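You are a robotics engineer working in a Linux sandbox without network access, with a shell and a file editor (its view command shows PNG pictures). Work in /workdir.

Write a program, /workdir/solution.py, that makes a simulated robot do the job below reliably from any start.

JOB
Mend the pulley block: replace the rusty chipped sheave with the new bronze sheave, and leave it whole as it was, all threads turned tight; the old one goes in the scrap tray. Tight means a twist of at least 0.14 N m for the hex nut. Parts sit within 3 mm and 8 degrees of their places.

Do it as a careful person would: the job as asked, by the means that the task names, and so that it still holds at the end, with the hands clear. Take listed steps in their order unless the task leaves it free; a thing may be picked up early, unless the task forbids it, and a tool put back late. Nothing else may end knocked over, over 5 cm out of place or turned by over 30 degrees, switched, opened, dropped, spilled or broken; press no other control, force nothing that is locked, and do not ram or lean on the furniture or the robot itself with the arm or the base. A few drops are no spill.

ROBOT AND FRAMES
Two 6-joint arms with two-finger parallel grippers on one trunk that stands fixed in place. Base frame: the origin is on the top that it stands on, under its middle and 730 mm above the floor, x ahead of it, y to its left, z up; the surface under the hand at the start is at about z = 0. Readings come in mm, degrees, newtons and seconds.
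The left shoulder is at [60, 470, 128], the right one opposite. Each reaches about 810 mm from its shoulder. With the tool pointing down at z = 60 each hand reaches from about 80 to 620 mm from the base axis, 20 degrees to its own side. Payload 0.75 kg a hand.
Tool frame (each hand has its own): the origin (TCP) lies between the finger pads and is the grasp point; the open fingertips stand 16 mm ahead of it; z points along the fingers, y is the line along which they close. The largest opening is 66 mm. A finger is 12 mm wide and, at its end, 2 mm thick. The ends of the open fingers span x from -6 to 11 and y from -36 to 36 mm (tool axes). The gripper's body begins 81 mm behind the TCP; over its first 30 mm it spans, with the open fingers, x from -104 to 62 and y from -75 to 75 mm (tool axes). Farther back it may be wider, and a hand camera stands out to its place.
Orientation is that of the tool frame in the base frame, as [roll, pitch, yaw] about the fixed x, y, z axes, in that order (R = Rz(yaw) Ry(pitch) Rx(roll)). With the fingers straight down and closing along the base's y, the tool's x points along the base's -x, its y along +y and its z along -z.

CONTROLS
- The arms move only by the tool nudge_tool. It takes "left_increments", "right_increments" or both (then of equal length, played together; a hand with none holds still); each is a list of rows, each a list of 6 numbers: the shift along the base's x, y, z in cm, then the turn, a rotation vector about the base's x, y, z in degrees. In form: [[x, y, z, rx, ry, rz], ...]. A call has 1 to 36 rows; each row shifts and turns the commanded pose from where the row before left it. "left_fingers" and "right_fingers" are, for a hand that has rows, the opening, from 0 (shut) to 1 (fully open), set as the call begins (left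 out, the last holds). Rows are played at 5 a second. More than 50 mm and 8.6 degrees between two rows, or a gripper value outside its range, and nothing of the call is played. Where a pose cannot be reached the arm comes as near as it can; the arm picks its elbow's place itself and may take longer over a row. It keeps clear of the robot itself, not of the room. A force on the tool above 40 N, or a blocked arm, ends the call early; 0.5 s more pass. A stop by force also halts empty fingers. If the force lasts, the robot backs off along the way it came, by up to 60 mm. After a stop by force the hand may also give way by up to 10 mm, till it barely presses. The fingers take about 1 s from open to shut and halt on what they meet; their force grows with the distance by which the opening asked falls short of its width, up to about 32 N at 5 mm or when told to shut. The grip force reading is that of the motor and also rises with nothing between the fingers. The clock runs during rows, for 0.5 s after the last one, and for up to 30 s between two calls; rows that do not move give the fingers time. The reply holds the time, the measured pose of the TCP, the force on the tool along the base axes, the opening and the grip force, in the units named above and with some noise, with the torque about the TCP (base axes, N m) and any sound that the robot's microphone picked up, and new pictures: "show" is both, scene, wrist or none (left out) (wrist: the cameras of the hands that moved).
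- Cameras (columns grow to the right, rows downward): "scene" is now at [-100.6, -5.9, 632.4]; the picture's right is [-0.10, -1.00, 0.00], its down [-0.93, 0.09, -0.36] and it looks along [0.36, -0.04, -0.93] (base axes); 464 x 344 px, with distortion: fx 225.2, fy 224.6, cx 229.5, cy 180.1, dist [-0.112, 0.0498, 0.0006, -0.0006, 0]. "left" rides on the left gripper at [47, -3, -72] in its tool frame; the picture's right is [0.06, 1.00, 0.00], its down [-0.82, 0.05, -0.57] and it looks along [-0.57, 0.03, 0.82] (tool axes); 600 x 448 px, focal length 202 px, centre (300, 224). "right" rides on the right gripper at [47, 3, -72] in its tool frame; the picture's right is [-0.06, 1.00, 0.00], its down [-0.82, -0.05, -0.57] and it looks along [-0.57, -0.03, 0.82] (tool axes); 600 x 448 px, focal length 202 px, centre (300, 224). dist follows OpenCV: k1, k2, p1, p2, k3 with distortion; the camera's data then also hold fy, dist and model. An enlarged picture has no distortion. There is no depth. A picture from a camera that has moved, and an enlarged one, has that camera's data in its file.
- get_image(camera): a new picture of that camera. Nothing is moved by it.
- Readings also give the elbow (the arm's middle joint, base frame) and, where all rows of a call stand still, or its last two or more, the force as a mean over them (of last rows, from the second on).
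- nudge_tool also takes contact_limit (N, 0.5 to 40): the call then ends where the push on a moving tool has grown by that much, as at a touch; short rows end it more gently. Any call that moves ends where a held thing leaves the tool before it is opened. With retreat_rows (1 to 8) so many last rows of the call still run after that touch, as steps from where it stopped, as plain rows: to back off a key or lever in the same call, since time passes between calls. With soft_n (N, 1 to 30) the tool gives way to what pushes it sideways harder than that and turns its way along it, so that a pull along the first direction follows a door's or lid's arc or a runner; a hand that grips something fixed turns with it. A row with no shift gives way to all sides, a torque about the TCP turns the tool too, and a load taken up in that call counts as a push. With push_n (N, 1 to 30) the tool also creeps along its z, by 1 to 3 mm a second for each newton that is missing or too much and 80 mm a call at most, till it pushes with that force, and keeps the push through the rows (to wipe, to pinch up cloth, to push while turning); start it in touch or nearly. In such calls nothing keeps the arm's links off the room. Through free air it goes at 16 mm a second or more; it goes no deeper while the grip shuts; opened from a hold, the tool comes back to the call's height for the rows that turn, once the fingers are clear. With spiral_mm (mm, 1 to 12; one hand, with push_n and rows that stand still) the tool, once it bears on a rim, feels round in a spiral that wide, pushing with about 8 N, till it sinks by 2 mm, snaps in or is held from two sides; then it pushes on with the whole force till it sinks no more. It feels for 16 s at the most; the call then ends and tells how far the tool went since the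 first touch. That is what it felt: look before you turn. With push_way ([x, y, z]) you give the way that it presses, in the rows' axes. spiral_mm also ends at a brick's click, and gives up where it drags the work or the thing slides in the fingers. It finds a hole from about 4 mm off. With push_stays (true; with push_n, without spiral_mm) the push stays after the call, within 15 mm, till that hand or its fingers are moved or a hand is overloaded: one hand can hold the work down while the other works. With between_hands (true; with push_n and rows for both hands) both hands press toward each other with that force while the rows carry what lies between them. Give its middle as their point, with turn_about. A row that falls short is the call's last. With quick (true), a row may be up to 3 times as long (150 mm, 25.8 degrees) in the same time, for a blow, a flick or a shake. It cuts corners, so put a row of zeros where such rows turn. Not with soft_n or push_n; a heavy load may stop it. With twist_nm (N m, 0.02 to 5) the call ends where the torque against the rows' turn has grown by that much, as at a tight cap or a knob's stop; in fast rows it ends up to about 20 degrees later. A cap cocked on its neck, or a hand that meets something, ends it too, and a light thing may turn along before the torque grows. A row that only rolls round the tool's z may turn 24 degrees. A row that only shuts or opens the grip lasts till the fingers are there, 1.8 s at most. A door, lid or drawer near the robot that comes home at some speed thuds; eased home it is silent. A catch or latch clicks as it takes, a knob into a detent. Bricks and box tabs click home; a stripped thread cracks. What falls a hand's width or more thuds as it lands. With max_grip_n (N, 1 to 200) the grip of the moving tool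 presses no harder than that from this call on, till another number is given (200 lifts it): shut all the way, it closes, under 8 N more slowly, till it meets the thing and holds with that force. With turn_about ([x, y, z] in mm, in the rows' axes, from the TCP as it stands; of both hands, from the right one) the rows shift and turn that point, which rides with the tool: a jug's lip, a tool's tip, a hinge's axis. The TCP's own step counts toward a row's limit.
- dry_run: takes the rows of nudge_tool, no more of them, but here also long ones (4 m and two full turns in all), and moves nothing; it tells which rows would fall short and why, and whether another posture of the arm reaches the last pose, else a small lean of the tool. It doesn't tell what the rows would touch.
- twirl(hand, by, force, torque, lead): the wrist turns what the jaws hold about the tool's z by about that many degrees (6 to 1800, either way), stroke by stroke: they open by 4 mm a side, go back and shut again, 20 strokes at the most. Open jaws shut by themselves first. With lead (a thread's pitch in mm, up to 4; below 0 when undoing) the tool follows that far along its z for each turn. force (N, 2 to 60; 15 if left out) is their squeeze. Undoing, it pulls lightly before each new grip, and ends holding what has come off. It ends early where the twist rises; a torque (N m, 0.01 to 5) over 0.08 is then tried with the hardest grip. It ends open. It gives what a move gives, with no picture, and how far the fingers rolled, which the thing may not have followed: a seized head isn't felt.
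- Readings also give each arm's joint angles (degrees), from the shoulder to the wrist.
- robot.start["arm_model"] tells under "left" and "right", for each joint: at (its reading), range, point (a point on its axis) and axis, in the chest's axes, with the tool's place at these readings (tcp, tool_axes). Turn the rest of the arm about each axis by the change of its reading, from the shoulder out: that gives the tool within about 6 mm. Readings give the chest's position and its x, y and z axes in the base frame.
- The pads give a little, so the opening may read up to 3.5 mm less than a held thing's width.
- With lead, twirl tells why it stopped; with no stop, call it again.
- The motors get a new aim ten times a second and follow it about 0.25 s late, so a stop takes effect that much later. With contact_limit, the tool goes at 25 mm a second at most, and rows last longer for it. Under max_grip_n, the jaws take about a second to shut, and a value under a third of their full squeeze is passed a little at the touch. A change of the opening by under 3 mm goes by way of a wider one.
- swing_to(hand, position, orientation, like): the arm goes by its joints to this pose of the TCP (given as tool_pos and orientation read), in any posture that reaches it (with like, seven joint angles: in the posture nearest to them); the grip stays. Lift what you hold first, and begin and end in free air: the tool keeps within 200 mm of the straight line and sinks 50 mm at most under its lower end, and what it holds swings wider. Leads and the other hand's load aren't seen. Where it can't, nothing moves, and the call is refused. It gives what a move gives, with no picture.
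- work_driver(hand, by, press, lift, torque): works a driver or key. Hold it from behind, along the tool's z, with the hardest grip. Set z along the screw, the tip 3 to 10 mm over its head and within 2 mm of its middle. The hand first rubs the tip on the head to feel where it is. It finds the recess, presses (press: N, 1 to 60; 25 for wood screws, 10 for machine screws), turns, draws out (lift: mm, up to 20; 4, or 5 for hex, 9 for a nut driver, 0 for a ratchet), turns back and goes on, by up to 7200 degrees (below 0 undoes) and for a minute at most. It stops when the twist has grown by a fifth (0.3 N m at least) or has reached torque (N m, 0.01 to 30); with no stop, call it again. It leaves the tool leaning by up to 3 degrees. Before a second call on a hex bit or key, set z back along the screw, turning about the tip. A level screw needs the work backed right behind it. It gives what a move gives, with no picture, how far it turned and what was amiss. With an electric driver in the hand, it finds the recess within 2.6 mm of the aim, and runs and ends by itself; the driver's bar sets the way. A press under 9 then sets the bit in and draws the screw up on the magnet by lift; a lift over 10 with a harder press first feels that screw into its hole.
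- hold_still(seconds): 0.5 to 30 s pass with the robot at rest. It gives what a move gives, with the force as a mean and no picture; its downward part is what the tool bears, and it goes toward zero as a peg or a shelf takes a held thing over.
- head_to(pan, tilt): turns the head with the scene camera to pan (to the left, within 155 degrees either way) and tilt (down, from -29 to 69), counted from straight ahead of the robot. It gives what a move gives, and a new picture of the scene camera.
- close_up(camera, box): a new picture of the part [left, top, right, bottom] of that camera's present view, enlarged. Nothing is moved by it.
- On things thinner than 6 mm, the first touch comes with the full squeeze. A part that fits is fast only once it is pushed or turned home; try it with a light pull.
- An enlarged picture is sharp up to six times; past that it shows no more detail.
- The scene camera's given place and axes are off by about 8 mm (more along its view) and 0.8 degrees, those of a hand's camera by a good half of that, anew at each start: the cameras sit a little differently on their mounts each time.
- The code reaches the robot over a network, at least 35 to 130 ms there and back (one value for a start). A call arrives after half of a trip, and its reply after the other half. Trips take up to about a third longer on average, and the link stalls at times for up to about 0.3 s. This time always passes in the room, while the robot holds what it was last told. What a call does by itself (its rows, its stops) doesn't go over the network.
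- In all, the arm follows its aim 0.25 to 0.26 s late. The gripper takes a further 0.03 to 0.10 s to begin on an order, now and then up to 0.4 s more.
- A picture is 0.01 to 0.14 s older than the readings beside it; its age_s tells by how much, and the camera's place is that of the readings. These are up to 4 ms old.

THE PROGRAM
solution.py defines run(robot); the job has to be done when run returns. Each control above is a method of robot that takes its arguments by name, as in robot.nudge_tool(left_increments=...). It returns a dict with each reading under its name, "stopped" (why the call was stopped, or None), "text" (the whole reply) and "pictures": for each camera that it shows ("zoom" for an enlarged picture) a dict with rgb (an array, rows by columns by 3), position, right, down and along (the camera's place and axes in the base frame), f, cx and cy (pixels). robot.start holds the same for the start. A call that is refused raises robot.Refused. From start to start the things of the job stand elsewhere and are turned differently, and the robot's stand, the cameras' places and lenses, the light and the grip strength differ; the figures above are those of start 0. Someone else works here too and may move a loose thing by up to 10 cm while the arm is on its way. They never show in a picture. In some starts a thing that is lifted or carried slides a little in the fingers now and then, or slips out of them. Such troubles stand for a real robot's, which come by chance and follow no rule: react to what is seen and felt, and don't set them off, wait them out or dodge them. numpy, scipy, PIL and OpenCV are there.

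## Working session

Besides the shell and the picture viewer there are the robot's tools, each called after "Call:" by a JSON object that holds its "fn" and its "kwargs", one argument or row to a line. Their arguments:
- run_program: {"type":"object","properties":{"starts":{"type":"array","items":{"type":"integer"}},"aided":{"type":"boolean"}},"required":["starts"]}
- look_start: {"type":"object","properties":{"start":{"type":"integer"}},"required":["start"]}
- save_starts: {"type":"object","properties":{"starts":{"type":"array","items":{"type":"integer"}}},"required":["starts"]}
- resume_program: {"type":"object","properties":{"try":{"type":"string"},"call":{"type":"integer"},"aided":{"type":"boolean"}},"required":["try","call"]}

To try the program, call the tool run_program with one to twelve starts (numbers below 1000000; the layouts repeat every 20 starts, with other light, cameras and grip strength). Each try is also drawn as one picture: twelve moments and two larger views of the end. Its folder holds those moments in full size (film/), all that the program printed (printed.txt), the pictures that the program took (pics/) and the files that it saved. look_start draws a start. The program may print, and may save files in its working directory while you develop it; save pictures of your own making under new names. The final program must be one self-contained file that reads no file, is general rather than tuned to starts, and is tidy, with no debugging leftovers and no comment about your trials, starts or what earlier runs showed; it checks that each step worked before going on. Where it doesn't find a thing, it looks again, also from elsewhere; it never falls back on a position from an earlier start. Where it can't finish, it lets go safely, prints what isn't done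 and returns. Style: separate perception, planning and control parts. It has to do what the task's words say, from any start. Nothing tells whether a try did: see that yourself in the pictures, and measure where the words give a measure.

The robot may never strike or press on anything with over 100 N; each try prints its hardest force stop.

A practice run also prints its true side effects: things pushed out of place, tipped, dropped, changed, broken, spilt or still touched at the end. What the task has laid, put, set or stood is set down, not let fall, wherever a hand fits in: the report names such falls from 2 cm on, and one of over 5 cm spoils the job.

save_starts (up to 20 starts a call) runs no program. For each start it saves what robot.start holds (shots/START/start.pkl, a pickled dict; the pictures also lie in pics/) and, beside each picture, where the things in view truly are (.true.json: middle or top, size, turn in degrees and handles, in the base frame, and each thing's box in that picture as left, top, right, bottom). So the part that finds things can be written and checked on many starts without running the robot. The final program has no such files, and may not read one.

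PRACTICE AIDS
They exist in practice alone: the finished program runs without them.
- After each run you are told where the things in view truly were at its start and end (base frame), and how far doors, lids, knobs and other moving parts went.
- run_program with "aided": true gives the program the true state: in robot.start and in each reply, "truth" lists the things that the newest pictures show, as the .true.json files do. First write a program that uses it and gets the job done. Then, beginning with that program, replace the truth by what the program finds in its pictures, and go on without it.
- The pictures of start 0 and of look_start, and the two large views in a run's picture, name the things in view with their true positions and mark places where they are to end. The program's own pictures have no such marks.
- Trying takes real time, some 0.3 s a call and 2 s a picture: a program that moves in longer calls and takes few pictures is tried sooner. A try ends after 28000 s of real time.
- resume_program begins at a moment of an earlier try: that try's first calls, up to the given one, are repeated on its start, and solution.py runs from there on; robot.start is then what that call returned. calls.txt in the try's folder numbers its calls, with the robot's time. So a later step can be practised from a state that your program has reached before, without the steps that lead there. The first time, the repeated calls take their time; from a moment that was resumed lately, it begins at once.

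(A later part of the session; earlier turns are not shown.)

```bash
cd /workdir && cat src/00_header.py src/10_geometry.py src/23_things.py src/27_planning.py src/30_arm.py; cat mk.sh
```

```text
"""Mends a pulley block: takes it apart, scraps its rusty sheave, fits the bronze one and screws it together again.

Perception fits outlines of the parts to the pictures. Planning chooses hands, headings, routes and free
spots. Control moves the soft arms by sight and touch. The job ties them together and repeats a step that fails.
"""
import cv2
import numpy as np
from scipy.spatial.transform import Rotation

# ======================================================================================
# Geometry and kinematics (mm; angles in radians unless a name or docstring says degrees)
# ======================================================================================

DEG = np.pi / 180
UP = np.array([0.0, 0.0, 1.0])
JOINTS = [0, 1, 3, 4, 5, 6]  # the six real joints among the seven readings


def exp_rot(vector):
    return Rotation.from_rotvec(vector).as_matrix()


def log_rot(matrix):
    return Rotation.from_matrix(matrix).as_rotvec()


def pose(position=(0, 0, 0), rotation=np.eye(3)):
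    result = np.eye(4)
    result[:3, :3] = rotation
    result[:3, 3] = position
    return result


def inverse(frame):
    return pose(-frame[:3, :3].T @ frame[:3, 3], frame[:3, :3].T)


def apply(frame, points):
    return np.asarray(points, float) @ frame[:3, :3].T + frame[:3, 3]


def level(xy, yaw=0.0, z=0.0):
    """Pose of a thing that lies flat."""
    return pose((xy[0], xy[1], z), exp_rot(UP * yaw))


def pointing_down(xy, z, yaw):
    """Tool pose with the fingers down and the tool's x (the camera's side) heading along yaw."""
    return pose((xy[0], xy[1], z), exp_rot(UP * yaw) @ np.diag([1.0, -1.0, -1.0]))


def raised(frame, height):
    return pose(UP * height) @ frame


def heading(frame):
    return np.arctan2(frame[1, 0], frame[0, 0])


def direction(yaw):
    return np.array([np.cos(yaw), np.sin(yaw)])


def wrap(angle, period=2 * np.pi):
    return (angle + period / 2) % period - period / 2


def distance(a, b):
    return float(np.linalg.norm(np.asarray(a)[:2] - np.asarray(b)[:2]))


def difference(target, frame):
    """Shift and rotation vector, in base axes, that take frame to target."""
    return np.r_[target[:3, 3] - frame[:3, 3], log_rot(target[:3, :3] @ frame[:3, :3].T)]


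def displaced(frame, step):
    return pose(frame[:3, 3] + step[:3], exp_rot(step[3:]) @ frame[:3, :3])


def box_around(frame, half_x, half_y, top):
    return apply(frame, [(x, y, z) for x in (-half_x, half_x) for y in (-half_y, half_y) for z in (0, top)])


def polygon(radius, count):
    return radius * direction(np.arange(count) * 2 * np.pi / count).T


def rectangle(half_x, half_y):
    return np.array([(1, -1), (1, 1), (-1, 1), (-1, -1)]) * (half_x, half_y)


def tilt(frame):
    return np.arccos(min(1.0, abs(frame[2, 2])))


class Chain:
    """Forward and inverse kinematics of one arm."""

    def __init__(self, start, side):
        model = start["arm_model"][side]
        chest = np.array(start["chest position"])
        axes, tool_axes = np.array(model["axis"])[JOINTS], np.array(model["tool_axes"])
        self.senses = np.r_[np.ones(5), np.sign(axes[5] @ tool_axes[2])]  # the last joint counts about the tool's z
        self.rest = self.angles_of(model["at"])
        self.limits = np.array(model["range"])[JOINTS] * DEG
        self.points = np.array(model["point"])[JOINTS] + chest
        self.axes = axes * (self.senses / np.linalg.norm(axes, axis=1))[:, None]
        self.tool = pose(np.array(model["tcp"]) + chest, exp_rot(log_rot(tool_axes.T)))
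        self.shoulder = self.points[1]
        self.hand_length = np.linalg.norm(self.tool[:3, 3] - self.points[4])
        self.length = np.linalg.norm(self.points[2] - self.shoulder) + np.linalg.norm(self.points[4] - self.points[2])

    def angles_of(self, readings):
        return np.array(readings)[JOINTS] * self.senses * DEG

    def forward(self, angles):
        """Tool pose and Jacobian."""
        frame, axes, points = np.eye(4), [], []
        for axis, point, turn in zip(self.axes, self.points, exp_rot(self.axes * (angles - self.rest)[:, None])):
            axes.append(frame[:3, :3] @ axis)
            points.append(apply(frame, point))
            frame = frame @ pose(point - turn @ point, turn)
        frame = frame @ self.tool
        return frame, np.vstack([np.cross(axes, frame[:3, 3] - points).T, np.transpose(axes)])

    def solve(self, target, seed):
        """Joint angles near seed that reach target, or None."""
        angles = np.array(seed, float)
        for _ in range(60):
            frame, jacobian = self.forward(angles)
            step = np.linalg.lstsq(jacobian, difference(target, frame), rcond=None)[0]
            size = np.abs(step).max()
            if size < 1e-6:
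                return angles
            angles += step * min(1.0, 0.3 / size)
        return None

    def spare_reach(self, target):
        """How much farther the wrist could go from the shoulder with the tool at target."""
        wrist = target[:3, 3] - target[:3, 2] * self.hand_length
        return self.length - np.linalg.norm(wrist - self.shoulder)



# ---- The things of the job, and what is known of them ----

class Thing:
    """Something on the table. Its pose is None until it has been seen."""

    name, colour, outline = "", "", None
    corners, height = None, 0.0
    period = np.pi  # the least turn after which it looks the same
    pose = None

    @property
    def radius(self):
        return np.linalg.norm(self.corners, axis=1).max()

    def hull(self, frame):
        return apply(frame, [(*corner, z) for corner in self.corners for z in (0, self.height)])

    def surroundings(self, frame, margin):
        return box_around(frame, *(self.corners.max(0) + margin), self.height)


class Tray(Thing):
    name, colour, outline = "scrap tray", "grey", staticmethod(tray_outline)
    corners, height = TRAY_CORNERS, 26.0

    def holds(self, part):
        return not part.mounted and (np.abs(apply(inverse(self.pose), part.pose[:3, 3])[:2]) < 32).all()


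class Part(Thing):
    """A thing that is taken off the block or put on it. While it is mounted, the block's pose gives its own."""

    width = opening = 0.0  # of the fingers: on it, and to go round it
    grip_height = grip_ahead = 0.0  # of the fingertips above its underside; of its middle along the tool's x
    grip_play = 1.5  # how far off its middle the fingers may shut
    weight = 0.0  # N
    entry = 0.0  # height of the tips of the posts that it goes over
    holes = [(0.0, 0.0, 0.0)]

    def __init__(self, name, seat, mounted):
        self.name, self.seat, self.mounted = name, seat, mounted

    def grasp(self, frame, yaw):
        """The tool's pose for gripping the part at frame, heading as near to yaw as its shape allows."""
        if self.period:
            yaw += wrap(heading(frame) - yaw, self.period)
        return pointing_down(frame[:2, 3] - self.grip_ahead * direction(yaw),
                             frame[2, 3] + self.grip_height + FINGERTIP, yaw)


class Sheave(Part):
    outline, corners, height, period = staticmethod(sheave_outline), polygon(28.5, 16), SHEAVE_HEIGHT, 0.0
    width, opening, grip_height, grip_ahead, weight, entry = 55.2, 66.0, 2.8, 2.5, 3.2, PIN_TOP
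    turns_on_seat = (0.0, np.pi)  # the fingers fit only beside the block's long sides

    def __init__(self, name, colour, mounted):
        super().__init__(name, pose(UP * SHEAVE_SEAT), mounted)
        self.colour = colour


class Cheek(Part):
    colour, outline, corners, height = "red", staticmethod(cheek_outline), CHEEK_CORNERS, CHEEK_HEIGHT
    width, opening, grip_height, grip_ahead, weight, entry = 23.7, 40.0, 6.6, 3.0, 3.7, STUD_TOP
    holes = [(-STUD_X, 0.0, 0.0), (STUD_X, 0.0, 0.0)]
    turns_on_seat = (0.0,)

    def __init__(self):
        super().__init__("upper cheek", pose(UP * CHEEK_SEAT), True)


class Nut(Part):
    colour, outline, corners, height, period = "any", staticmethod(loose_nut_outline), NUT_CORNERS, NUT_HEIGHT, 60 * DEG
    width, opening, grip_play, entry = 12.0, 32.0, 0.7, STUD_TOP
    PITCH, THREAD = 1.25, 7.2

    def __init__(self, name, end):
        super().__init__(name, pose((end * STUD_X, 0, NUT_SEAT)), True)
        self.turns_on_seat = np.pi * (end > 0) + np.arange(-90, 91, 30) * DEG  # with the camera over the block
        self.lift = 0.0  # how far up its thread it stands

    @property
    def grip_height(self):
        return max(2.9, self.lift + 1.0) if self.mounted else 1.3


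class Block(Thing):
    """The lower cheek with its hook, studs and pin."""

    name, colour, corners, height = "pulley block", "red", CHEEK_CORNERS, STUD_TOP

    def __init__(self, cheek, sheaves):
        self.cheek, self.sheaves = cheek, sheaves

    @property
    def outline(self):
        if self.cheek.mounted:
            return closed_block_outline
        return block_with_sheave_outline if any(sheave.mounted for sheave in self.sheaves) else open_block_outline

    def place_of(self, part):
        return self.pose @ part.seat if part.mounted else part.pose


# ======================================================================================
# Planning: which hand, which heading, which way, and where to lay things down
# ======================================================================================

MAST = np.zeros(2)  # the foot of the scene camera's mast
LOOK_HEIGHT = 88.0  # of the tool, for a first look from above; the fingers clear everything there
CARRY_LOW, CARRY_HIGH = 40.0, STUD_TOP + 13  # of a carried part's underside: over the table, and over the block
ROLL_LIMIT = 166 * DEG


def spare_reach(arm, places):
    """How much farther than to the farthest of these places the arm could work."""
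    return min(arm.spare_reach(pointing_down(place, LOOK_HEIGHT, 0.0)) for place in places)


def nearest_hand(hands, places):
    return max(hands, key=lambda hand: spare_reach(hand.arm, places))


def crowding(arm, angles):
    """How far the gripper's long side comes too near to the mast or to the arm's own shoulder."""
    back = apply(arm.chain.forward(angles)[0], (-80, 0, -95))
    return max(0.0, 56 - distance(back, MAST), 105 - distance(back, arm.chain.shoulder))


def handiest(arm, options, tool_for, roll=0.0, hindrance=lambda tool: 0.0):
    """The option whose tool pose leaves the gripper room and the last joint nearest to roll."""
    def cost(option):
        tool = tool_for(option)
        angles = arm.angles_for(tool)
        if angles is None:
            return np.inf
        at_limit = abs(angles[5]) > ROLL_LIMIT - 10 * DEG
        return abs(angles[5] - roll) + crowding(arm, angles) + 10 * at_limit + hindrance(tool)
    return min(options, key=cost)


def finger_hindrance(table, part, tool):
    """How much other things on the table are in the way of fingers that go round the part."""
    beside = apply(tool, [(0, side * (part.width / 2 + 35), 0) for side in (-1, 1)])
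    return np.clip(15 - table.room_at(beside), 0, 15).sum() / 4


def roll_range(arm, target):
    """The widest range over which the last joint can turn with the tool at target."""
    angles = arm.angles_for(pointing_down(target[:3, 3], target[2, 3], heading_for(arm, target[:3, 3], 0.0)))
    rolls = np.linspace(-ROLL_LIMIT, ROLL_LIMIT, 67)
    crowded = np.array([angles is not None and crowding(arm, np.r_[angles[:5], roll]) > 0 for roll in rolls])
    ends = np.flatnonzero(np.r_[True, crowded, True])
    widest = np.diff(ends).argmax()
    return rolls[ends[widest]], rolls[ends[widest + 1] - 2]


def heading_for(arm, place, roll):
    """The tool's heading at this place when the last joint is at roll."""
    angles = arm.seed(pointing_down(place, 0.0, 0.0))
    return heading(arm.tool_at(np.r_[angles[:5], roll], arm.errors))


def within_reach(arm, target):
    """Target, drawn in toward the shoulder if the arm would be nearly stretched."""
    outward = target[:2, 3] - arm.chain.shoulder[:2]
    return level(outward / np.linalg.norm(outward) * min(0.0, arm.spare_reach(target) - 6)) @ target


def carry_height(part, place, block):
    """How high the part's underside must be at this place."""
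    x, y, _ = apply(inverse(block.pose), (*place[:2], 0))
    return np.interp(np.hypot(max(0.0, abs(x) - STUD_X), y) - part.radius, (30, 60), (CARRY_HIGH, CARRY_LOW))


def route(arm, end):
    """Points on the tool's way to end: straight, but round the mast and the shoulder, and within reach."""
    start = arm.tool[:3, 3]
    points = np.linspace(start, end, int(distance(start, end) / 15) + 2)
    for post, berth in (MAST, 150.0), (arm.chain.shoulder[:2], 250.0):
        berths = np.min([distance(tip, post) + np.linalg.norm(points - tip, axis=1) / 2 for tip in (start, end)], axis=0)
        outward = points[:, :2] - post
        spread = np.maximum(1.0, np.minimum(berth, berths) / np.linalg.norm(outward, axis=1))
        points[:, :2] = post + outward * spread[:, None]
    return points


def free_spot(scene, part, near, yaw, arms):
    """A pose on the bare table, close to near and handy for these arms, to lay the part down at."""
    spots = TableMap.CELLS[::4, ::4].reshape(-1, 2)
    footprint = spots[:, None] + apply(level((0, 0), yaw), [(0, 0, 0), *part.holes])[:, :2]
    room = scene.table.room_at(footprint)
    for other in scene.others(part):
        beyond = np.abs((footprint - other.pose[:2, 3]) @ other.pose[:2, :2]) - other.corners.max(0)
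        room = np.minimum(room, np.linalg.norm(np.maximum(beyond, 0), axis=-1))
    margin = room.min(1) - part.corners[:, 1].max()
    shortfall = np.maximum(0, 45 - margin) + 5 * np.maximum(0, 28 - margin)
    shortfall += 3 * np.maximum(0, 160 - np.linalg.norm(spots - MAST, axis=1)) + np.maximum(0, 100 - spots[:, 0])
    for arm in arms:
        reach = np.linalg.norm(spots - arm.chain.shoulder[:2], axis=1)
        shortfall += np.maximum(0, reach - 500) / 5 + 4 * np.maximum(0, reach - 555) + np.maximum(0, 300 - reach)
    return level(spots[np.argmin(np.linalg.norm(spots - near[:2], axis=1) + 10 * shortfall)], yaw)

# ======================================================================================
# Control: one arm with soft, sticky joints and readings that are a little off
# ======================================================================================

FULL_OPENING = 66.0
STILL = [0.0] * 6


class Trouble(Exception):
    """A step of the job did not work."""


class Link:
    """The robot, and its newest readings."""

    def __init__(self, robot):
        self.robot = robot
        self.start = self.readings = robot.start

    def call(self, control, **arguments):
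        try:
            reply = getattr(self.robot, control)(**arguments)
        except self.robot.Refused as refusal:
            raise Trouble(f"{control} was refused: {refusal}") from refusal
        if "clock" in reply:
            self.readings = reply
        return reply


class Arm:
    """Moves one tool to true poses. The errors of its readings are kept up to date by its HandCamera."""

    SAG = np.array([0, 0.003, 0.0012, 0, 0, 0]) * DEG  # per mm of the tool's lever about the joint
    GIVE = np.array([0, 0.00022, 0.00025, 0, 0, 0]) * DEG  # the same, per newton of load
    BAND = np.array([0.12, 0.35, 0.25, 0.17, 0.28, 0.15]) * DEG
    SCATTER = np.array([0.09, 0.15, 0.18, 0.13, 0.15, 0.15]) * DEG
    RUN_UP = np.array([0.4, 0.5, 0.6, 0.6, 0.6, 0.6]) * DEG

    def __init__(self, link, side):
        self.link, self.side = link, side
        self.chain = Chain(link.readings, side)
        self.errors = np.zeros(9)  # of the six joints' readings, and of the shoulder's place
        self.load = 0.0  # weight in the hand, N
        self.extra_sag = np.zeros(6)
        self.command = None  # the joint command in force, where it is known

    def reading(self, name):
        return np.array(self.link.readings[f"{self.side}_{name}"], float)

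    @property
    def opening(self):
        return float(self.reading("gripper_width"))

    @property
    def twist(self):
        """The torque (N m) with which the tool turns clockwise what it holds."""
        return -float(self.reading("wrist_torque") @ self.tool[:3, 2])

    @property
    def angles(self):
        """Joint readings, refined by the finer reading of the tool's pose."""
        coarse = self.chain.angles_of(self.reading("joint angles"))
        rotation = Rotation.from_euler("xyz", self.reading("orientation"), degrees=True).as_matrix()
        frame, jacobian = self.chain.forward(coarse)
        weights = np.r_[[1 / 0.1] * 3, [1 / (0.05 * DEG)] * 3]
        system = np.vstack([jacobian * weights[:, None], np.eye(6) / (0.04 * DEG)])
        misses = np.r_[difference(pose(self.reading("tool_pos"), rotation), frame) * weights, np.zeros(6)]
        return coarse + np.linalg.lstsq(system, misses, rcond=None)[0]

    def tool_at(self, angles, errors):
        return pose(errors[6:]) @ self.chain.forward(angles + errors[:6])[0]

    @property
    def tool(self):
        """Best knowledge of the tool's true pose."""
        return self.tool_at(self.angles, self.errors)

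    def shift_frame(self, shift):
        """Shifts the arm's idea of where it stands, within reason, to agree with the scene camera's. Returns that move."""
        before = self.errors[6:8].copy()
        self.errors[6:8] = np.clip(before + shift, -35, 35)
        return level(self.errors[6:8] - before)

    def angles_for(self, target):
        """Joint readings that put the tool truly at target, or None where it is out of reach."""
        angles = self.chain.solve(pose(-self.errors[6:]) @ target, self.seed(target))
        if angles is None:
            return None
        angles -= self.errors[:6]
        angles[5] = wrap(angles[5])
        margin = np.array([3, 3, 6, 3, 3, 2]) * DEG
        within = (angles > self.chain.limits[:, 0] + margin) & (angles < self.chain.limits[:, 1] - margin)
        return angles if within.all() else None

    def spare_reach(self, target):
        return self.chain.spare_reach(pose(-self.errors[6:]) @ target)

    def seed(self, target):
        """An elbow-up posture that faces target with the tool's x heading as target's does."""
        reach = target[:3, 3] - self.chain.shoulder
        rest = self.chain.tool[:3, 3] - self.chain.shoulder
        swing = wrap(np.arctan2(reach[1], reach[0]) - np.arctan2(rest[1], rest[0]))
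        angles = np.array([self.chain.rest[0] + swing * self.chain.axes[0, 2], 20 * DEG, 80 * DEG, 0, 80 * DEG, 0])
        frame, jacobian = self.chain.forward(angles)
        angles[5] = wrap(heading(target) - heading(frame)) * np.sign(jacobian[5, 5])
        return angles

    def nudge(self, rows, **options):
        if "opening" in options:
            options[f"{self.side}_fingers"] = float(np.clip(options.pop("opening") / FULL_OPENING, 0, 1))
        return self.link.call("nudge_tool", **{f"{self.side}_increments": [list(map(float, row)) for row in rows]},
                              **options)

    def path_to(self, target, via, step):
        """Joint readings along the way through the points via to target, a row apart."""
        first, last, start = self.angles, self.angles_for(target), self.tool
        if last is None:
            raise Trouble(f"the {self.side} arm cannot reach {np.round(target[:3, 3])}")
        corners = np.array([start[:3, 3], *via, target[:3, 3]])
        lengths = np.cumsum(np.r_[0, np.linalg.norm(np.diff(corners, axis=0), axis=1)])
        swing = difference(self.tool_at(np.r_[last[:5], first[5]], self.errors), start)[3:]
        turn = np.linalg.norm(swing) + abs(last[5] - first[5])
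        count = int(np.ceil(max(lengths[-1] / step, turn / (7.5 * DEG), 1e-3)))
        path = [first]
        for share in np.arange(1, count) / count:
            guess = first + share * (last - first)
            position = [np.interp(share * lengths[-1], lengths, values) for values in corners.T]
            between = pose(position - self.errors[6:], exp_rot(share * swing) @ start[:3, :3])
            angles = self.chain.solve(between, np.r_[guess[:5], first[5]] + self.errors[:6])
            path.append(guess if angles is None else np.r_[(angles - self.errors[:6])[:5], guess[5]])
        return np.array(path + [last])

    def rows_through(self, commands):
        frames = [self.chain.forward(command)[0] for command in commands]
        rows = []
        for before, after in zip(frames, frames[1:]):
            row = difference(after, before) / np.r_[[10.0] * 3, [DEG] * 3]
            parts = int(max(np.linalg.norm(row[:3]) / 4.9, np.linalg.norm(row[3:]) / 8.5)) + 1
            rows += [row / parts] * parts
        return rows

    def sag(self, angles):
        """How far beyond each joint its command must lie to just bear the weight."""
        levers = self.chain.forward(angles)[1][2]
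        return levers * (self.SAG + self.load * self.GIVE) + self.extra_sag

    def band(self, angles):
        """How far each joint stops short of its command by friction."""
        return self.BAND + (0.53 * self.SAG + 0.4 * self.load * self.GIVE) * np.abs(self.chain.forward(angles)[1][2])

    def synchronise(self):
        """Gives the arm a known command where it stands."""
        angles = self.angles
        self.command = angles + self.sag(angles)
        frame = self.chain.forward(self.command)[0]
        self.link.call("swing_to", hand=self.side, position=frame[:3, 3].tolist(),
                       orientation=Rotation.from_matrix(frame[:3, :3]).as_euler("xyz", degrees=True).tolist(),
                       like=self.reading("joint angles").tolist())

    def send(self, rows, command, **options):
        """Plays rows that end at this joint command. Tells whether all of them were played."""
        for first in range(0, len(rows), 36):
            reply = self.nudge(rows[first:first + 36], **options)
            if reply["stopped"] or "out of reach" in reply["text"]:
                self.synchronise()
                return False
        self.command = command
        return True

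    def play(self, aims, **options):
        """Sends the joints' aims (sag not included), a row apart. Tells whether all of them were played."""
        commands = [aim + self.sag(aim) for aim in aims]
        return self.send(self.rows_through([self.command] + commands), commands[-1], **options)

    def learn_sag(self, goal, gain):
        """Takes a share of what the joints missed in free air into their sag."""
        miss = np.clip(self.angles - goal, -0.8 * DEG, 0.8 * DEG)
        self.extra_sag = np.clip(self.extra_sag - gain * miss, -2.5 * DEG, 2.5 * DEG)

    def move(self, target, step=35.0, via=(), free=True, **options):
        """Goes to target, leading each joint by its friction. Tells whether it got there unstopped."""
        path = self.path_to(target, via, step)
        ahead = np.array([path[min(row + 2, len(path) - 1)] - path[max(row - 1, 0)] for row in range(len(path))])
        senses = np.sign(ahead) * (np.ptp(path, axis=0) > 0.08 * DEG)
        aims = [angles + sense * self.band(angles) for angles, sense in zip(path, senses)]
        done = self.play(aims + [aims[-1], path[-1]], **options)
        if done and free:
            self.learn_sag(path[-1], 0.4)
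        return done

    def sink(self, depth, press=False):
        """Lowers the tool a little by the shoulder alone, so that the other joints stay where they stick."""
        angles = self.angles
        shoulder = np.eye(6)[1] / -self.chain.forward(angles)[1][2, 1]
        lead = np.sign(shoulder * depth) * self.band(angles)
        aims = [angles + lead + shoulder * way for way in np.linspace(0, depth, int(abs(depth) / 1.5) + 2)]
        return self.play(aims + [aims[-1], aims[-1] - lead * (not press)])

    def above(self, target, height):
        """The pose from which sinking by height ends at target."""
        way = self.chain.forward(self.angles)[1][:, 1]
        return displaced(target, way * height / way[2])

    def relax(self):
        """Ends any pressing."""
        return self.play([self.angles])

    def fingertip_miss(self, target):
        return difference(target @ pose(UP * FINGERTIP), self.tool @ pose(UP * FINGERTIP))

    def trim(self, target, tolerance):
        """One fine step toward target, by those few joints that promise the best result.

        A stuck joint cannot creep, so each of them backs off a little and slides up to its place.
        """
        angles = self.angles
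        frame, jacobian = self.chain.forward(angles)
        jacobian[:3] += np.cross(jacobian[3:].T, frame[:3, 2] * FINGERTIP).T
        miss, jacobian = self.fingertip_miss(target) / tolerance, jacobian / tolerance[:, None]
        best = np.inf, None
        for choice in range(1 if np.hypot(*miss[3:5]) < 1 else 63, 64):
            used = (choice >> np.arange(6)) & 1 == 1
            change = np.zeros(6)
            change[used] = np.linalg.lstsq(jacobian[:, used], miss, rcond=None)[0]
            cost = ((miss - jacobian @ change) ** 2).sum() + 0.4 * ((jacobian * self.SCATTER)[:, used] ** 2).sum()
            best = min(best, (cost, change), key=lambda pair: pair[0])
        change = best[1]
        sense = np.where(np.abs(change) > self.RUN_UP, np.sign(change), change != 0)
        goal, lead = angles + change, sense * self.band(angles)
        run_up = np.where(np.abs(change) > self.RUN_UP, angles + lead, goal - sense * 1.6 * self.RUN_UP - lead)
        if self.play([run_up, run_up, goal + lead - sense * self.RUN_UP, goal + lead, goal + lead, goal]):
            self.learn_sag(goal, 0.55)

    def settle(self, target, across, along, lean=1.5 * DEG):
        """Trims until the fingertips are this near to where they are at target, or six times."""
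        tolerance = np.array([across, across, along, lean, lean, lean])
        for _ in range(6):
            miss = self.fingertip_miss(target) / tolerance
            if max(np.hypot(*miss[:2]), abs(miss[2]), np.hypot(*miss[3:5]), abs(miss[5])) < 1:
                return
            self.trim(target, tolerance)

    def roll(self, turn, rise=0.0, step=23.5 * DEG, **options):
        """Turns the last joint alone, after raising the command by rise. Tells whether it went unstopped."""
        count = max(1, int(np.ceil(abs(turn) / step)))
        frame, jacobian = self.chain.forward(self.command)
        rows = [np.r_[UP * rise / 10, 0, 0, 0]] * bool(rise) + [np.r_[0, 0, 0, jacobian[3:, 5] * turn / count / DEG]] * count
        command = self.chain.solve(raised(frame, rise), self.command)
        if command is None:
            raise Trouble(f"the {self.side} arm is at the end of its reach")
        return self.send(rows, command + turn * np.eye(6)[5], **options)

    def set_fingers(self, opening, **options):
        self.nudge([STILL], opening=opening, **options)
        return self.opening

#!/bin/bash
# usage: mk.sh [experiment files]  -> development build
cd /workdir; cat src/*.py "$@" dev/log.py dev/dbg.py > solution.py; python3 -m py_compile solution.py; date
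```

```bash
cd /workdir && cat src/20_vision.py src/24_handcam.py
```

```text
# ======================================================================================
# Perception: pictures, outlines of the parts, and fitting the one to the other
# ======================================================================================

# How an edge shows: by colour weights whose sum is higher inside it, or by any change of colour.
RED, GREY, DARK, ANY = np.float32([(1, -1.15, 0), (-1, 0, 1), (-0.33, -0.34, -0.33), (0, 0, 0)])


class View:
    """One picture with its camera's data."""

    def __init__(self, picture):
        self.rgb = picture["rgb"].astype(np.float32)
        self.size = np.array(self.rgb.shape[1::-1])
        self.focal = np.array([picture["f"], picture.get("fy", picture["f"])], float)
        self.centre = np.array([picture["cx"], picture["cy"]]) - 0.5
        self.dist = picture.get("dist")
        axes = np.array([picture["right"], picture["down"], picture["along"]]).T
        self.camera = pose(picture["position"], exp_rot(log_rot(axes)))
        self.hidden = np.zeros(self.rgb.shape[:2], np.uint8)
        self._blurred = {}

    def pixels(self, points):
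        """Pixels of points given in the camera's frame."""
        flat = points[..., :2] / np.maximum(points[..., 2:], 1.0)
        if self.dist is not None:
            r2 = (flat ** 2).sum(-1, keepdims=True)
            flat = flat * (1 + self.dist[0] * r2 + self.dist[1] * r2 ** 2)
        return flat * self.focal + self.centre

    def project(self, points):
        """Pixels of points given in the base frame."""
        return self.pixels(apply(inverse(self.camera), points))

    def sample(self, pixels, blur=1.0):
        blur = round(blur, 1)
        if blur not in self._blurred:
            self._blurred[blur] = cv2.GaussianBlur(self.rgb, (0, 0), blur)
        return cv2.remap(self._blurred[blur], pixels.astype(np.float32), None, cv2.INTER_LINEAR,
                         borderMode=cv2.BORDER_REPLICATE)

    def hide(self, polygon, margin=3):
        """Marks a part of the picture as covered by something nearer."""
        corners = np.clip(polygon, -20000, 20000).astype(np.int32).reshape(1, -1, 2)
        cv2.fillPoly(self.hidden, corners, 1)
        cv2.polylines(self.hidden, corners, True, 1, 2 * margin)

    def shows(self, pixels):
        index = np.clip(np.round(pixels), 0, self.size - 1).astype(int)
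        inside = ((pixels > 3) & (pixels < self.size - 4)).all(-1)
        return inside & (self.hidden[index[..., 1], index[..., 0]] == 0)


class Outline:
    """Points along a part's edges, in the part's frame.

    Edges run anticlockwise about their face; slack is how far (mm) an edge may lie off.
    """

    def __init__(self):
        self.points, self.tangents = np.zeros((0, 3)), np.zeros((0, 3))
        self.looks, self.slack = np.zeros((0, 3), np.float32), np.zeros(0)

    def add(self, points, tangents, look, slack=0.05, keep=None):
        if keep is not None:
            chosen = keep(points)
            points, tangents = points[chosen], tangents[chosen]
        self.points = np.vstack([self.points, points])
        self.tangents = np.vstack([self.tangents, tangents])
        self.looks = np.vstack([self.looks, np.tile(look, (len(points), 1))])
        self.slack = np.append(self.slack, [slack] * len(points))

    def line(self, a, b, look, step=2.0, trim=1.5, **options):
        a, b = np.array(a, float), np.array(b, float)
        length = np.linalg.norm(b - a)
        along = np.linspace(trim, length - trim, max(2, int(length / step)))[:, None]
        self.add(a + along * (b - a) / length, np.tile((b - a) / length, (len(along), 1)), look, **options)

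    def circle(self, centre, radius, look, count=24, **options):
        angle = np.arange(count) * 2 * np.pi / count
        cos, sin, zero = np.cos(angle), np.sin(angle), np.zeros(count)
        self.add(np.array(centre) + radius * np.c_[cos, sin, zero], np.c_[-sin, cos, zero], look, **options)

    def in_view(self, view, relative):
        """Pixels, outward unit normals and pixels per mm, for the part at `relative` in the camera's frame."""
        points = apply(relative, self.points)
        pixels = view.pixels(points)
        along = view.pixels(apply(relative, self.points + 0.1 * self.tangents)) - pixels
        along /= np.linalg.norm(along, axis=1)[:, None] + 1e-9
        return pixels, np.c_[-along[:, 1], along[:, 0]], view.focal[0] / np.maximum(points[:, 2], 1.0)

    def contrast(self, view, pixels, across, blur):
        """How strongly each edge shows at pixels (candidates x points x 2), over +- across."""
        change = view.sample(pixels - across, blur) - view.sample(pixels + across, blur)
        return np.where(self.looks.any(1), np.einsum("cpk,pk->cp", change, self.looks),
                        np.sqrt(np.einsum("cpk,cpk->cp", change, change) / 3))


def best_placement(view, outline, relative, offsets, tolerance, full=25.0):
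    """Of the part's poses relative @ offsets, the one whose edges best meet the picture's."""
    _, normals, scale = outline.in_view(view, relative)
    reach = max(1.0, tolerance * np.median(scale))
    scores = []
    for batch in np.array_split(relative @ offsets, len(offsets) // 2000 + 1):
        pixels = view.pixels(outline.points @ batch[:, :3, :3].transpose(0, 2, 1) + batch[:, None, :3, 3])
        steps = outline.contrast(view, pixels, normals * reach, max(1.0, reach / 2))
        scores.append((np.tanh(steps / full) * view.shows(pixels)).mean(1))
    return offsets[np.argmax(np.concatenate(scores))]


def offset_grid(span, step, yaws=(0.0,), heights=(0.0,)):
    shifts = np.arange(-round(span / step), round(span / step) + 1) * step
    x, y, z, yaw = (axis.ravel() for axis in np.meshgrid(shifts, shifts, heights, yaws))
    offsets = np.tile(np.eye(4), (len(x), 1, 1))
    offsets[:, :3, :3] = exp_rot(UP * yaw[:, None])
    offsets[:, :3, 3] = np.c_[x, y, z]
    return offsets


def coarse_search(view, shape, relative, doubt, yaw_doubt, height_doubt=0.0, finest=0.8):
    """The offset, in a part's own frame, that best lays its outline on the picture; searched from coarse to fine."""
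    found = np.eye(4)
    while True:
        outline = shape(inverse(relative @ found)[:3, 3])
        step = max(finest, doubt / 7)
        yaw_step = min(8 * DEG, 1.5 * step / np.linalg.norm(outline.points[:, :2], axis=1).max())
        yaws = np.arange(-round(yaw_doubt / yaw_step), round(yaw_doubt / yaw_step) + 1) * yaw_step
        heights = np.arange(-int(height_doubt / step / 3), int(height_doubt / step / 3) + 1) * step * 3
        found = found @ best_placement(view, outline, relative @ found, offset_grid(doubt, step, yaws, heights), step)
        if step <= finest:
            return found
        doubt, yaw_doubt, height_doubt = 2 * step, min(yaw_doubt, 1.5 * yaw_step), min(height_doubt, 4 * step)


def edge_candidates(view, outline, pixels, normals, span):
    """For each outline point, the offsets (pixels) along its normal of up to three clear edges."""
    offsets = np.arange(-span - 1, span + 1.01, 0.5)
    steps = outline.contrast(view, pixels + offsets[:, None, None] * normals, normals * 0.5, 1.0).T
    before, here, after = steps[:, :-2], steps[:, 1:-1], steps[:, 2:]
    strength = np.where((here >= before) & (here > after) & (here > 2.5), here, 0.0)
    place = offsets[1:-1] + 0.25 * (before - after) / np.minimum(before - 2 * here + after, -1e-6)
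    order = np.argsort(-strength, axis=1)[:, :3]
    strength, place = np.take_along_axis(strength, order, 1), np.take_along_axis(place, order, 1)
    return np.where(strength > 0.35 * strength[:, :1], place, 1e3)


class Fit:
    """Robust fit of some parameters, with a Gaussian prior about zero, to the edges in a picture.

    place(parameters) gives the part's pose in the camera's frame, and shape(eye) its outline as
    seen from a point in its own frame. spans are the search widths (mm) of the successive rounds.
    """

    POINTS_PER_MEASUREMENT = 8.0  # neighbouring edge points share their errors

    def __init__(self, view, shape, place, prior, start, spans):
        self.values = np.array(start, float)
        weight_of_prior = np.linalg.inv(prior)
        nudges = np.diag(np.sqrt(np.diag(prior)) * 1e-3)
        for span in spans:
            relative = place(self.values)
            outline = shape(inverse(relative)[:3, 3])
            pixels, normals, scale = outline.in_view(view, relative)
            shown = view.shows(pixels)
            width = max(2.0, (span + 2 * outline.slack.min()) * np.median(scale))
            candidates = edge_candidates(view, outline, pixels, normals, width)
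            slopes = np.transpose([((view.pixels(apply(place(self.values + nudge), outline.points)) - pixels)
                                    * normals).sum(1) / nudge.max() for nudge in nudges])
            noise = np.hypot(0.3, outline.slack * scale)
            change = np.zeros(len(start))
            for softness in (0.6, 0.4, 0.25, 0.2):
                misses = candidates - (slopes @ change)[:, None]
                miss = np.take_along_axis(misses, np.abs(misses).argmin(1)[:, None], 1)[:, 0]
                trust = shown / (1 + (miss / np.maximum(softness * width, 2 * noise)) ** 2) ** 2
                weights = trust / noise ** 2 / self.POINTS_PER_MEASUREMENT
                information = slopes.T @ (slopes * weights[:, None]) + weight_of_prior
                change += np.linalg.solve(information, slopes.T @ (weights * miss)
                                          - weight_of_prior @ (self.values + change))
            self.values += change
        self.covariance = np.linalg.inv(information)
        self.outline, self.relative = outline, place(self.values)
        self.met = shown & (np.abs(miss) < 3 * noise)
        self.matches = int(self.met.sum())
        self.share = self.matches / max(1, shown.sum())
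        self.good = self.matches >= 30 and self.share >= 0.55


def fit_level(view, shape, guess, doubt, yaw_doubt, height_doubt):
    """Pose of a part that lies level near guess, with the camera where the view has it; and the fit."""
    relative = inverse(view.camera) @ guess
    found = coarse_search(view, shape, relative, doubt, yaw_doubt, min(doubt, height_doubt))
    fit = Fit(view, shape, lambda values: relative @ level(values[:2], values[3], values[2]),
              np.diag([doubt, doubt, height_doubt, 1.0]) ** 2, np.r_[found[:3, 3], heading(found)], (1.5, 1.0, 0.6, 0.4))
    return view.camera @ fit.relative, fit


# ---- Searching the whole table ----

class TableMap:
    """A picture laid onto the table, with each cell's colour judged against the wood's."""

    CELL = 2.0
    CORNER = np.array([-40.0, -480.0])
    CELLS = np.stack(np.meshgrid(np.arange(340), np.arange(500), indexing="ij"), -1) * CELL + CORNER

    def __init__(self, view, height):
        points = apply(inverse(view.camera), np.dstack([self.CELLS, np.full(self.CELLS.shape[:2], height)]))
        pixels = view.pixels(points)
        self.seen = view.shows(pixels) & (points[..., 2] > 10)
        shades = np.log(view.sample(pixels, 0.6) + 8)
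        within_reach = self.seen & (np.abs(self.CELLS - (250, 0)) < (200, 330)).all(-1)
        wood = np.median(shades[within_reach if within_reach.any() else self.seen], axis=0)
        red, green, blue = np.moveaxis(shades - wood, -1, 0)
        light = green - cv2.blur(np.clip(green, -0.3, 0.3), (41, 41))
        odd = (np.hypot(red - green, green - blue) > 0.14) | (np.abs(light) > 0.35)
        self.colours = {"red": (red - green > 0.25) & (green - blue < 0.1), "grey": red - blue < -0.17,
                        "rust": (red - green > 0.22) & (green - blue > 0.05),
                        "bronze": (green - blue > 0.22) & (red - green < 0.25), "any": odd}
        self.bare = self.seen & ~odd
        taken = self.opened(~self.bare, 6)
        paper = self.opened(self.colours["grey"] & (green > 0.1), 16)
        self.room = np.minimum(self.distances(taken), self.distances(paper) - 50)

    def opened(self, mask, width):
        return cv2.morphologyEx(mask.astype(np.uint8), cv2.MORPH_OPEN, np.ones((int(width / self.CELL),) * 2))

    def distances(self, mask):
        return cv2.distanceTransform(1 - mask, cv2.DIST_L2, 5) * self.CELL

    def share_of(self, mask, inner, outer):
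        """For each cell, the share of the ring about it that is in mask."""
        offsets = np.arange(-int(outer / self.CELL), int(outer / self.CELL) + 1) * self.CELL
        radii = np.hypot(offsets, offsets[:, None])
        ring = ((radii >= inner) & (radii <= outer)).astype(np.float32)
        return cv2.filter2D((mask & self.seen).astype(np.float32), -1, ring / ring.sum())

    def patches(self, thing, count):
        """The middles of the patches most like the thing in colour and size, with wood about them."""
        radius = np.linalg.norm(thing.corners, axis=1).mean() * 0.9
        score = self.share_of(self.colours[thing.colour], 0, radius) * self.share_of(self.bare, radius + 4, radius + 40)
        score = cv2.GaussianBlur(score, (0, 0), 1 + radius / 20)
        for _ in range(count):
            middle = self.CELLS[np.unravel_index(score.argmax(), score.shape)]
            if score.max() < 0.12:
                return
            yield middle
            score[np.linalg.norm(self.CELLS - middle, axis=-1) < radius + 8] = 0

    def room_at(self, points):
        """How far each point is from anything that lies on the table."""
        cells = np.round((np.asarray(points)[..., :2] - self.CORNER) / self.CELL).astype(int)
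        cells = np.clip(cells, 0, np.array(self.room.shape) - 1)
        return self.room[cells[..., 0], cells[..., 1]]


class Camera:
    """The scene camera; and what all cameras can do."""

    RANGE_DOUBT = 2.0  # how far along its view a thing may seem off its true height

    def __init__(self, link, name):
        self.link, self.name = link, name
        self.whole = View(link.start["pictures"][name])

    @property
    def pose(self):
        return self.whole.camera

    def prepared(self, view):
        return view

    def picture(self):
        self.whole = View(self.link.call("get_image", camera=self.name)["pictures"][self.name])
        return self.prepared(self.whole)

    def enlarge(self, points):
        """An enlarged picture that holds these points of the base frame."""
        pixels = self.whole.pixels(apply(inverse(self.pose), points))
        middle = (pixels.min(0) + pixels.max(0)) / 2
        low = np.clip(np.minimum(pixels.min(0) - 6, middle - 30), 0, self.whole.size - 60)
        high = np.clip(pixels.max(0) + 6, low + 60, self.whole.size)
        return View(self.link.call("close_up", camera=self.name, box=[int(v) for v in (*low, *high)])["pictures"]["zoom"])

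    def look_at(self, points):
        return self.prepared(self.enlarge(points))

    def examine(self, thing, guess, doubt, yaw_doubt):
        """The pose of a thing that lies level near guess, or None."""
        view = self.look_at(box_around(guess, thing.radius + doubt, thing.radius + doubt, thing.height))
        found, fit = fit_level(view, thing.outline, guess, doubt, min(yaw_doubt, thing.period / 2), self.RANGE_DOUBT)
        if thing.period == np.pi:  # a nearly square thing is easily mistaken by a quarter turn
            turned = fit_level(view, thing.outline, found @ level((0, 0), np.pi / 2), 8.0, 0.0, self.RANGE_DOUBT)
            found, fit = max((found, fit), turned, key=lambda result: result[1].matches)
        return level(found[:3, 3], heading(found), guess[2, 3]) if fit.good else None

    def search(self, view, thing, taken):
        """The thing's pose wherever the view shows it, but not at the places taken; or None."""
        for middle in TableMap(view, thing.height / 2).patches(thing, 6):
            if all(distance(middle, place) > 25 for place in taken):
                guess = level(middle, 0.0 if thing.pose is None else heading(thing.pose))
                found = self.examine(thing, guess, 6 + thing.radius / 4, np.pi)
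                if found is not None:
                    return found
        return None


class Scene:
    """What lies where, kept up to date with the scene camera."""

    GAZES = [(0, 62), (30, 55), (-30, 55)]  # the head's pan and tilt, degrees

    def __init__(self, link):
        self.link, self.camera = link, Camera(link, "scene")
        self.old, self.new = Sheave("rusty sheave", "rust", True), Sheave("bronze sheave", "bronze", False)
        self.nuts = [Nut("first nut", 1), Nut("second nut", -1)]
        self.cheek, self.tray = Cheek(), Tray()
        self.block = Block(self.cheek, (self.old, self.new))
        self.table = None

    def loose_parts(self):
        return [part for part in (self.old, self.new, self.cheek, *self.nuts) if not part.mounted]

    def others(self, thing):
        return [other for other in (self.block, self.tray, *self.loose_parts())
                if other is not thing and other.pose is not None]

    def search(self, camera, view, thing):
        found = camera.search(view, thing, [other.pose[:3, 3] for other in self.others(thing)])
        if found is not None:
            thing.pose = found
        return found is not None

    def confirm(self, thing):
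        found = None if thing.pose is None else self.camera.examine(thing, thing.pose, 15.0, 30 * DEG)
        if found is not None:
            thing.pose = found
        return found is not None

    def survey(self, things):
        """Maps the table and looks for these things. Returns those that it does not see."""
        for pan, down in self.GAZES:
            view = self.camera.whole = View(self.link.call("head_to", pan=pan, tilt=down)["pictures"]["scene"])
            if pan == 0:
                self.table = TableMap(view, 0.0)
            things = [thing for thing in things if not self.confirm(thing) and not self.search(self.camera, view, thing)]
            if not things:
                break
        return things


# ---- Looking closely ----

class HandCamera(Camera):
    """Finds parts relative to one hand, and learns from them how far the arm's readings are off."""

    RANGE_DOUBT = 10.0
    ERROR_PRIOR = np.r_[np.array([1.5, 2.0, 3.0, 3.0, 3.0, 3.0]) * DEG, [3.0] * 3]
    ERROR_PLAY = np.r_[np.array([0.03, 0.03, 0.05, 0.1, 0.1, 0.1]) * DEG, [0.2] * 3]

    def __init__(self, link, arm):
        super().__init__(link, arm.side)
        self.arm = arm
        self.stated_mount = inverse(arm.tool) @ self.whole.camera
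        self.mount = self.stated_mount
        self.covariance = np.diag(self.ERROR_PRIOR ** 2)
        self.last_angles, self.last_load = arm.angles, 0.0
        self.calibrated = False
        self.fit_mount(self.whole, offset_grid(9, 0.75, heights=np.arange(-14, 14.1, 2)))

    @property
    def pose(self):
        return self.arm.tool @ self.mount

    def prepared(self, view):
        """Gives the view its true place, and hides the fingers in it."""
        view.camera = self.pose
        for side in (1, -1):
            edge = view.pixels(apply(inverse(self.mount), finger_corners(self.arm.opening, side, 30.0, 75.0)))
            far = 10 * view.focal[0]
            view.hide(np.vstack([edge, edge[-1] + (0, far), edge[0] + (side * far, -0.08 * far)]))
        return view

    def fit_mount(self, view, offsets):
        """Finds where the camera truly sits on the hand, from the outline of the fingers."""
        outline = fingers_outline(self.arm.opening)
        stated = inverse(self.stated_mount)
        offset = best_placement(view, outline, inverse(self.mount), offsets, 1.2)
        start = difference(inverse(self.mount) @ offset, stated)
        fit = Fit(view, lambda eye: outline, lambda values: displaced(stated, values),
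                  np.diag(np.r_[3, 3, 5, [0.3 * DEG] * 3] ** 2), start, (2.5, 1.5, 1.0, 0.5, 0.5))
        if fit.share > 0.7:
            self.mount = inverse(fit.relative)
        return fit.share > 0.7

    def calibrate(self):
        """Refines the mount by an enlarged picture of the open fingers."""
        view = self.enlarge(apply(self.arm.tool, fingers_outline(self.arm.opening).points))
        self.calibrated = (self.fit_mount(view, offset_grid(2, 0.5, heights=np.arange(-3, 3.1)))
                           or self.fit_mount(view, offset_grid(9, 0.75, heights=np.arange(-14, 14.1, 2))))

    def locate(self, view, shape, guess, doubt, yaw_doubt):
        """Pose of a part that lies level near guess, or None. Also corrects the arm's errors."""
        arm, angles = self.arm, self.arm.angles
        moved = np.abs(angles - self.last_angles)[:5].max() / (8 * DEG) + abs(arm.load - self.last_load)
        covariance = self.covariance + np.diag((self.ERROR_PLAY * (1 + min(4.0, moved))) ** 2)
        jacobian = np.c_[arm.chain.forward(angles)[1], np.eye(6, 3)][:3]
        spread = jacobian @ covariance @ jacobian.T
        found = coarse_search(view, shape, inverse(self.pose) @ guess, doubt, yaw_doubt, 2 * np.sqrt(spread[2, 2]),
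                              finest=min(0.8, doubt / 7))
        start = guess @ level(found[:2, 3], heading(found))
        sink = -found[2, 3] * covariance @ jacobian.T @ np.linalg.inv(spread)[2]

        def part(values):
            return start @ level(values[9:11], values[11])

        def place(values):
            return inverse(arm.tool_at(angles, arm.errors + values[:9]) @ self.mount) @ part(values)

        prior = np.diag(np.r_[np.zeros(9), 30.0, 30.0, 3 * yaw_doubt + 1e-4] ** 2)
        prior[:9, :9] = covariance
        spans = (4.0, 3.0, 2.0) * bool(spread[2, 2] > 9) + (1.5, 1.0, 0.6, 0.6)
        fit = Fit(view, shape, place, prior, np.r_[sink, 0, 0, 0], spans)
        if not fit.good:
            return None
        arm.errors = arm.errors + fit.values[:9]
        self.covariance, self.last_angles, self.last_load = fit.covariance[:9, :9], angles, arm.load
        return part(fit.values)

    def on_stud(self, seat, lift):
        """Pose of the nut that stands about lift above its seat, or None."""
        guess = raised(seat, lift)
        view = self.look_at(box_around(guess, 14, 14, 10))
        relative = inverse(view.camera) @ guess
        offsets = offset_grid(0.4, 0.4, np.arange(-30, 30, 4) * DEG, np.arange(-lift - 1, 10 - lift, 0.7))
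        found = best_placement(view, nut_outline(inverse(relative)[:3, 3]), relative, offsets, 0.4)
        fit = Fit(view, nut_outline, lambda values: relative @ level(values[:2], values[3], values[2]),
                  np.diag([0.3, 0.3, 10.0, 1.0]) ** 2, np.r_[found[:3, 3], heading(found)], (0.8, 0.5, 0.3))
        return view.camera @ fit.relative if fit.good else None

    def in_hand(self, part, guess):
        """Pose, in the tool's frame, of a part that is held about as guess has it; or None."""
        view = self.look_at(part.surroundings(self.arm.tool @ guess, 6))
        found = coarse_search(view, part.outline, inverse(self.mount) @ guess, 4.0, 0.0, 4.0, finest=0.6)
        fit = Fit(view, part.outline, lambda values: inverse(self.mount) @ displaced(guess, values),
                  np.diag([3.0, 1.0, 3.0, 2 * DEG, 4 * DEG, 3 * DEG]) ** 2, difference(guess @ found, guess),
                  (2.0, 1.2, 0.8, 0.5, 0.4))
        return displaced(guess, fit.values) if fit.good else None
```

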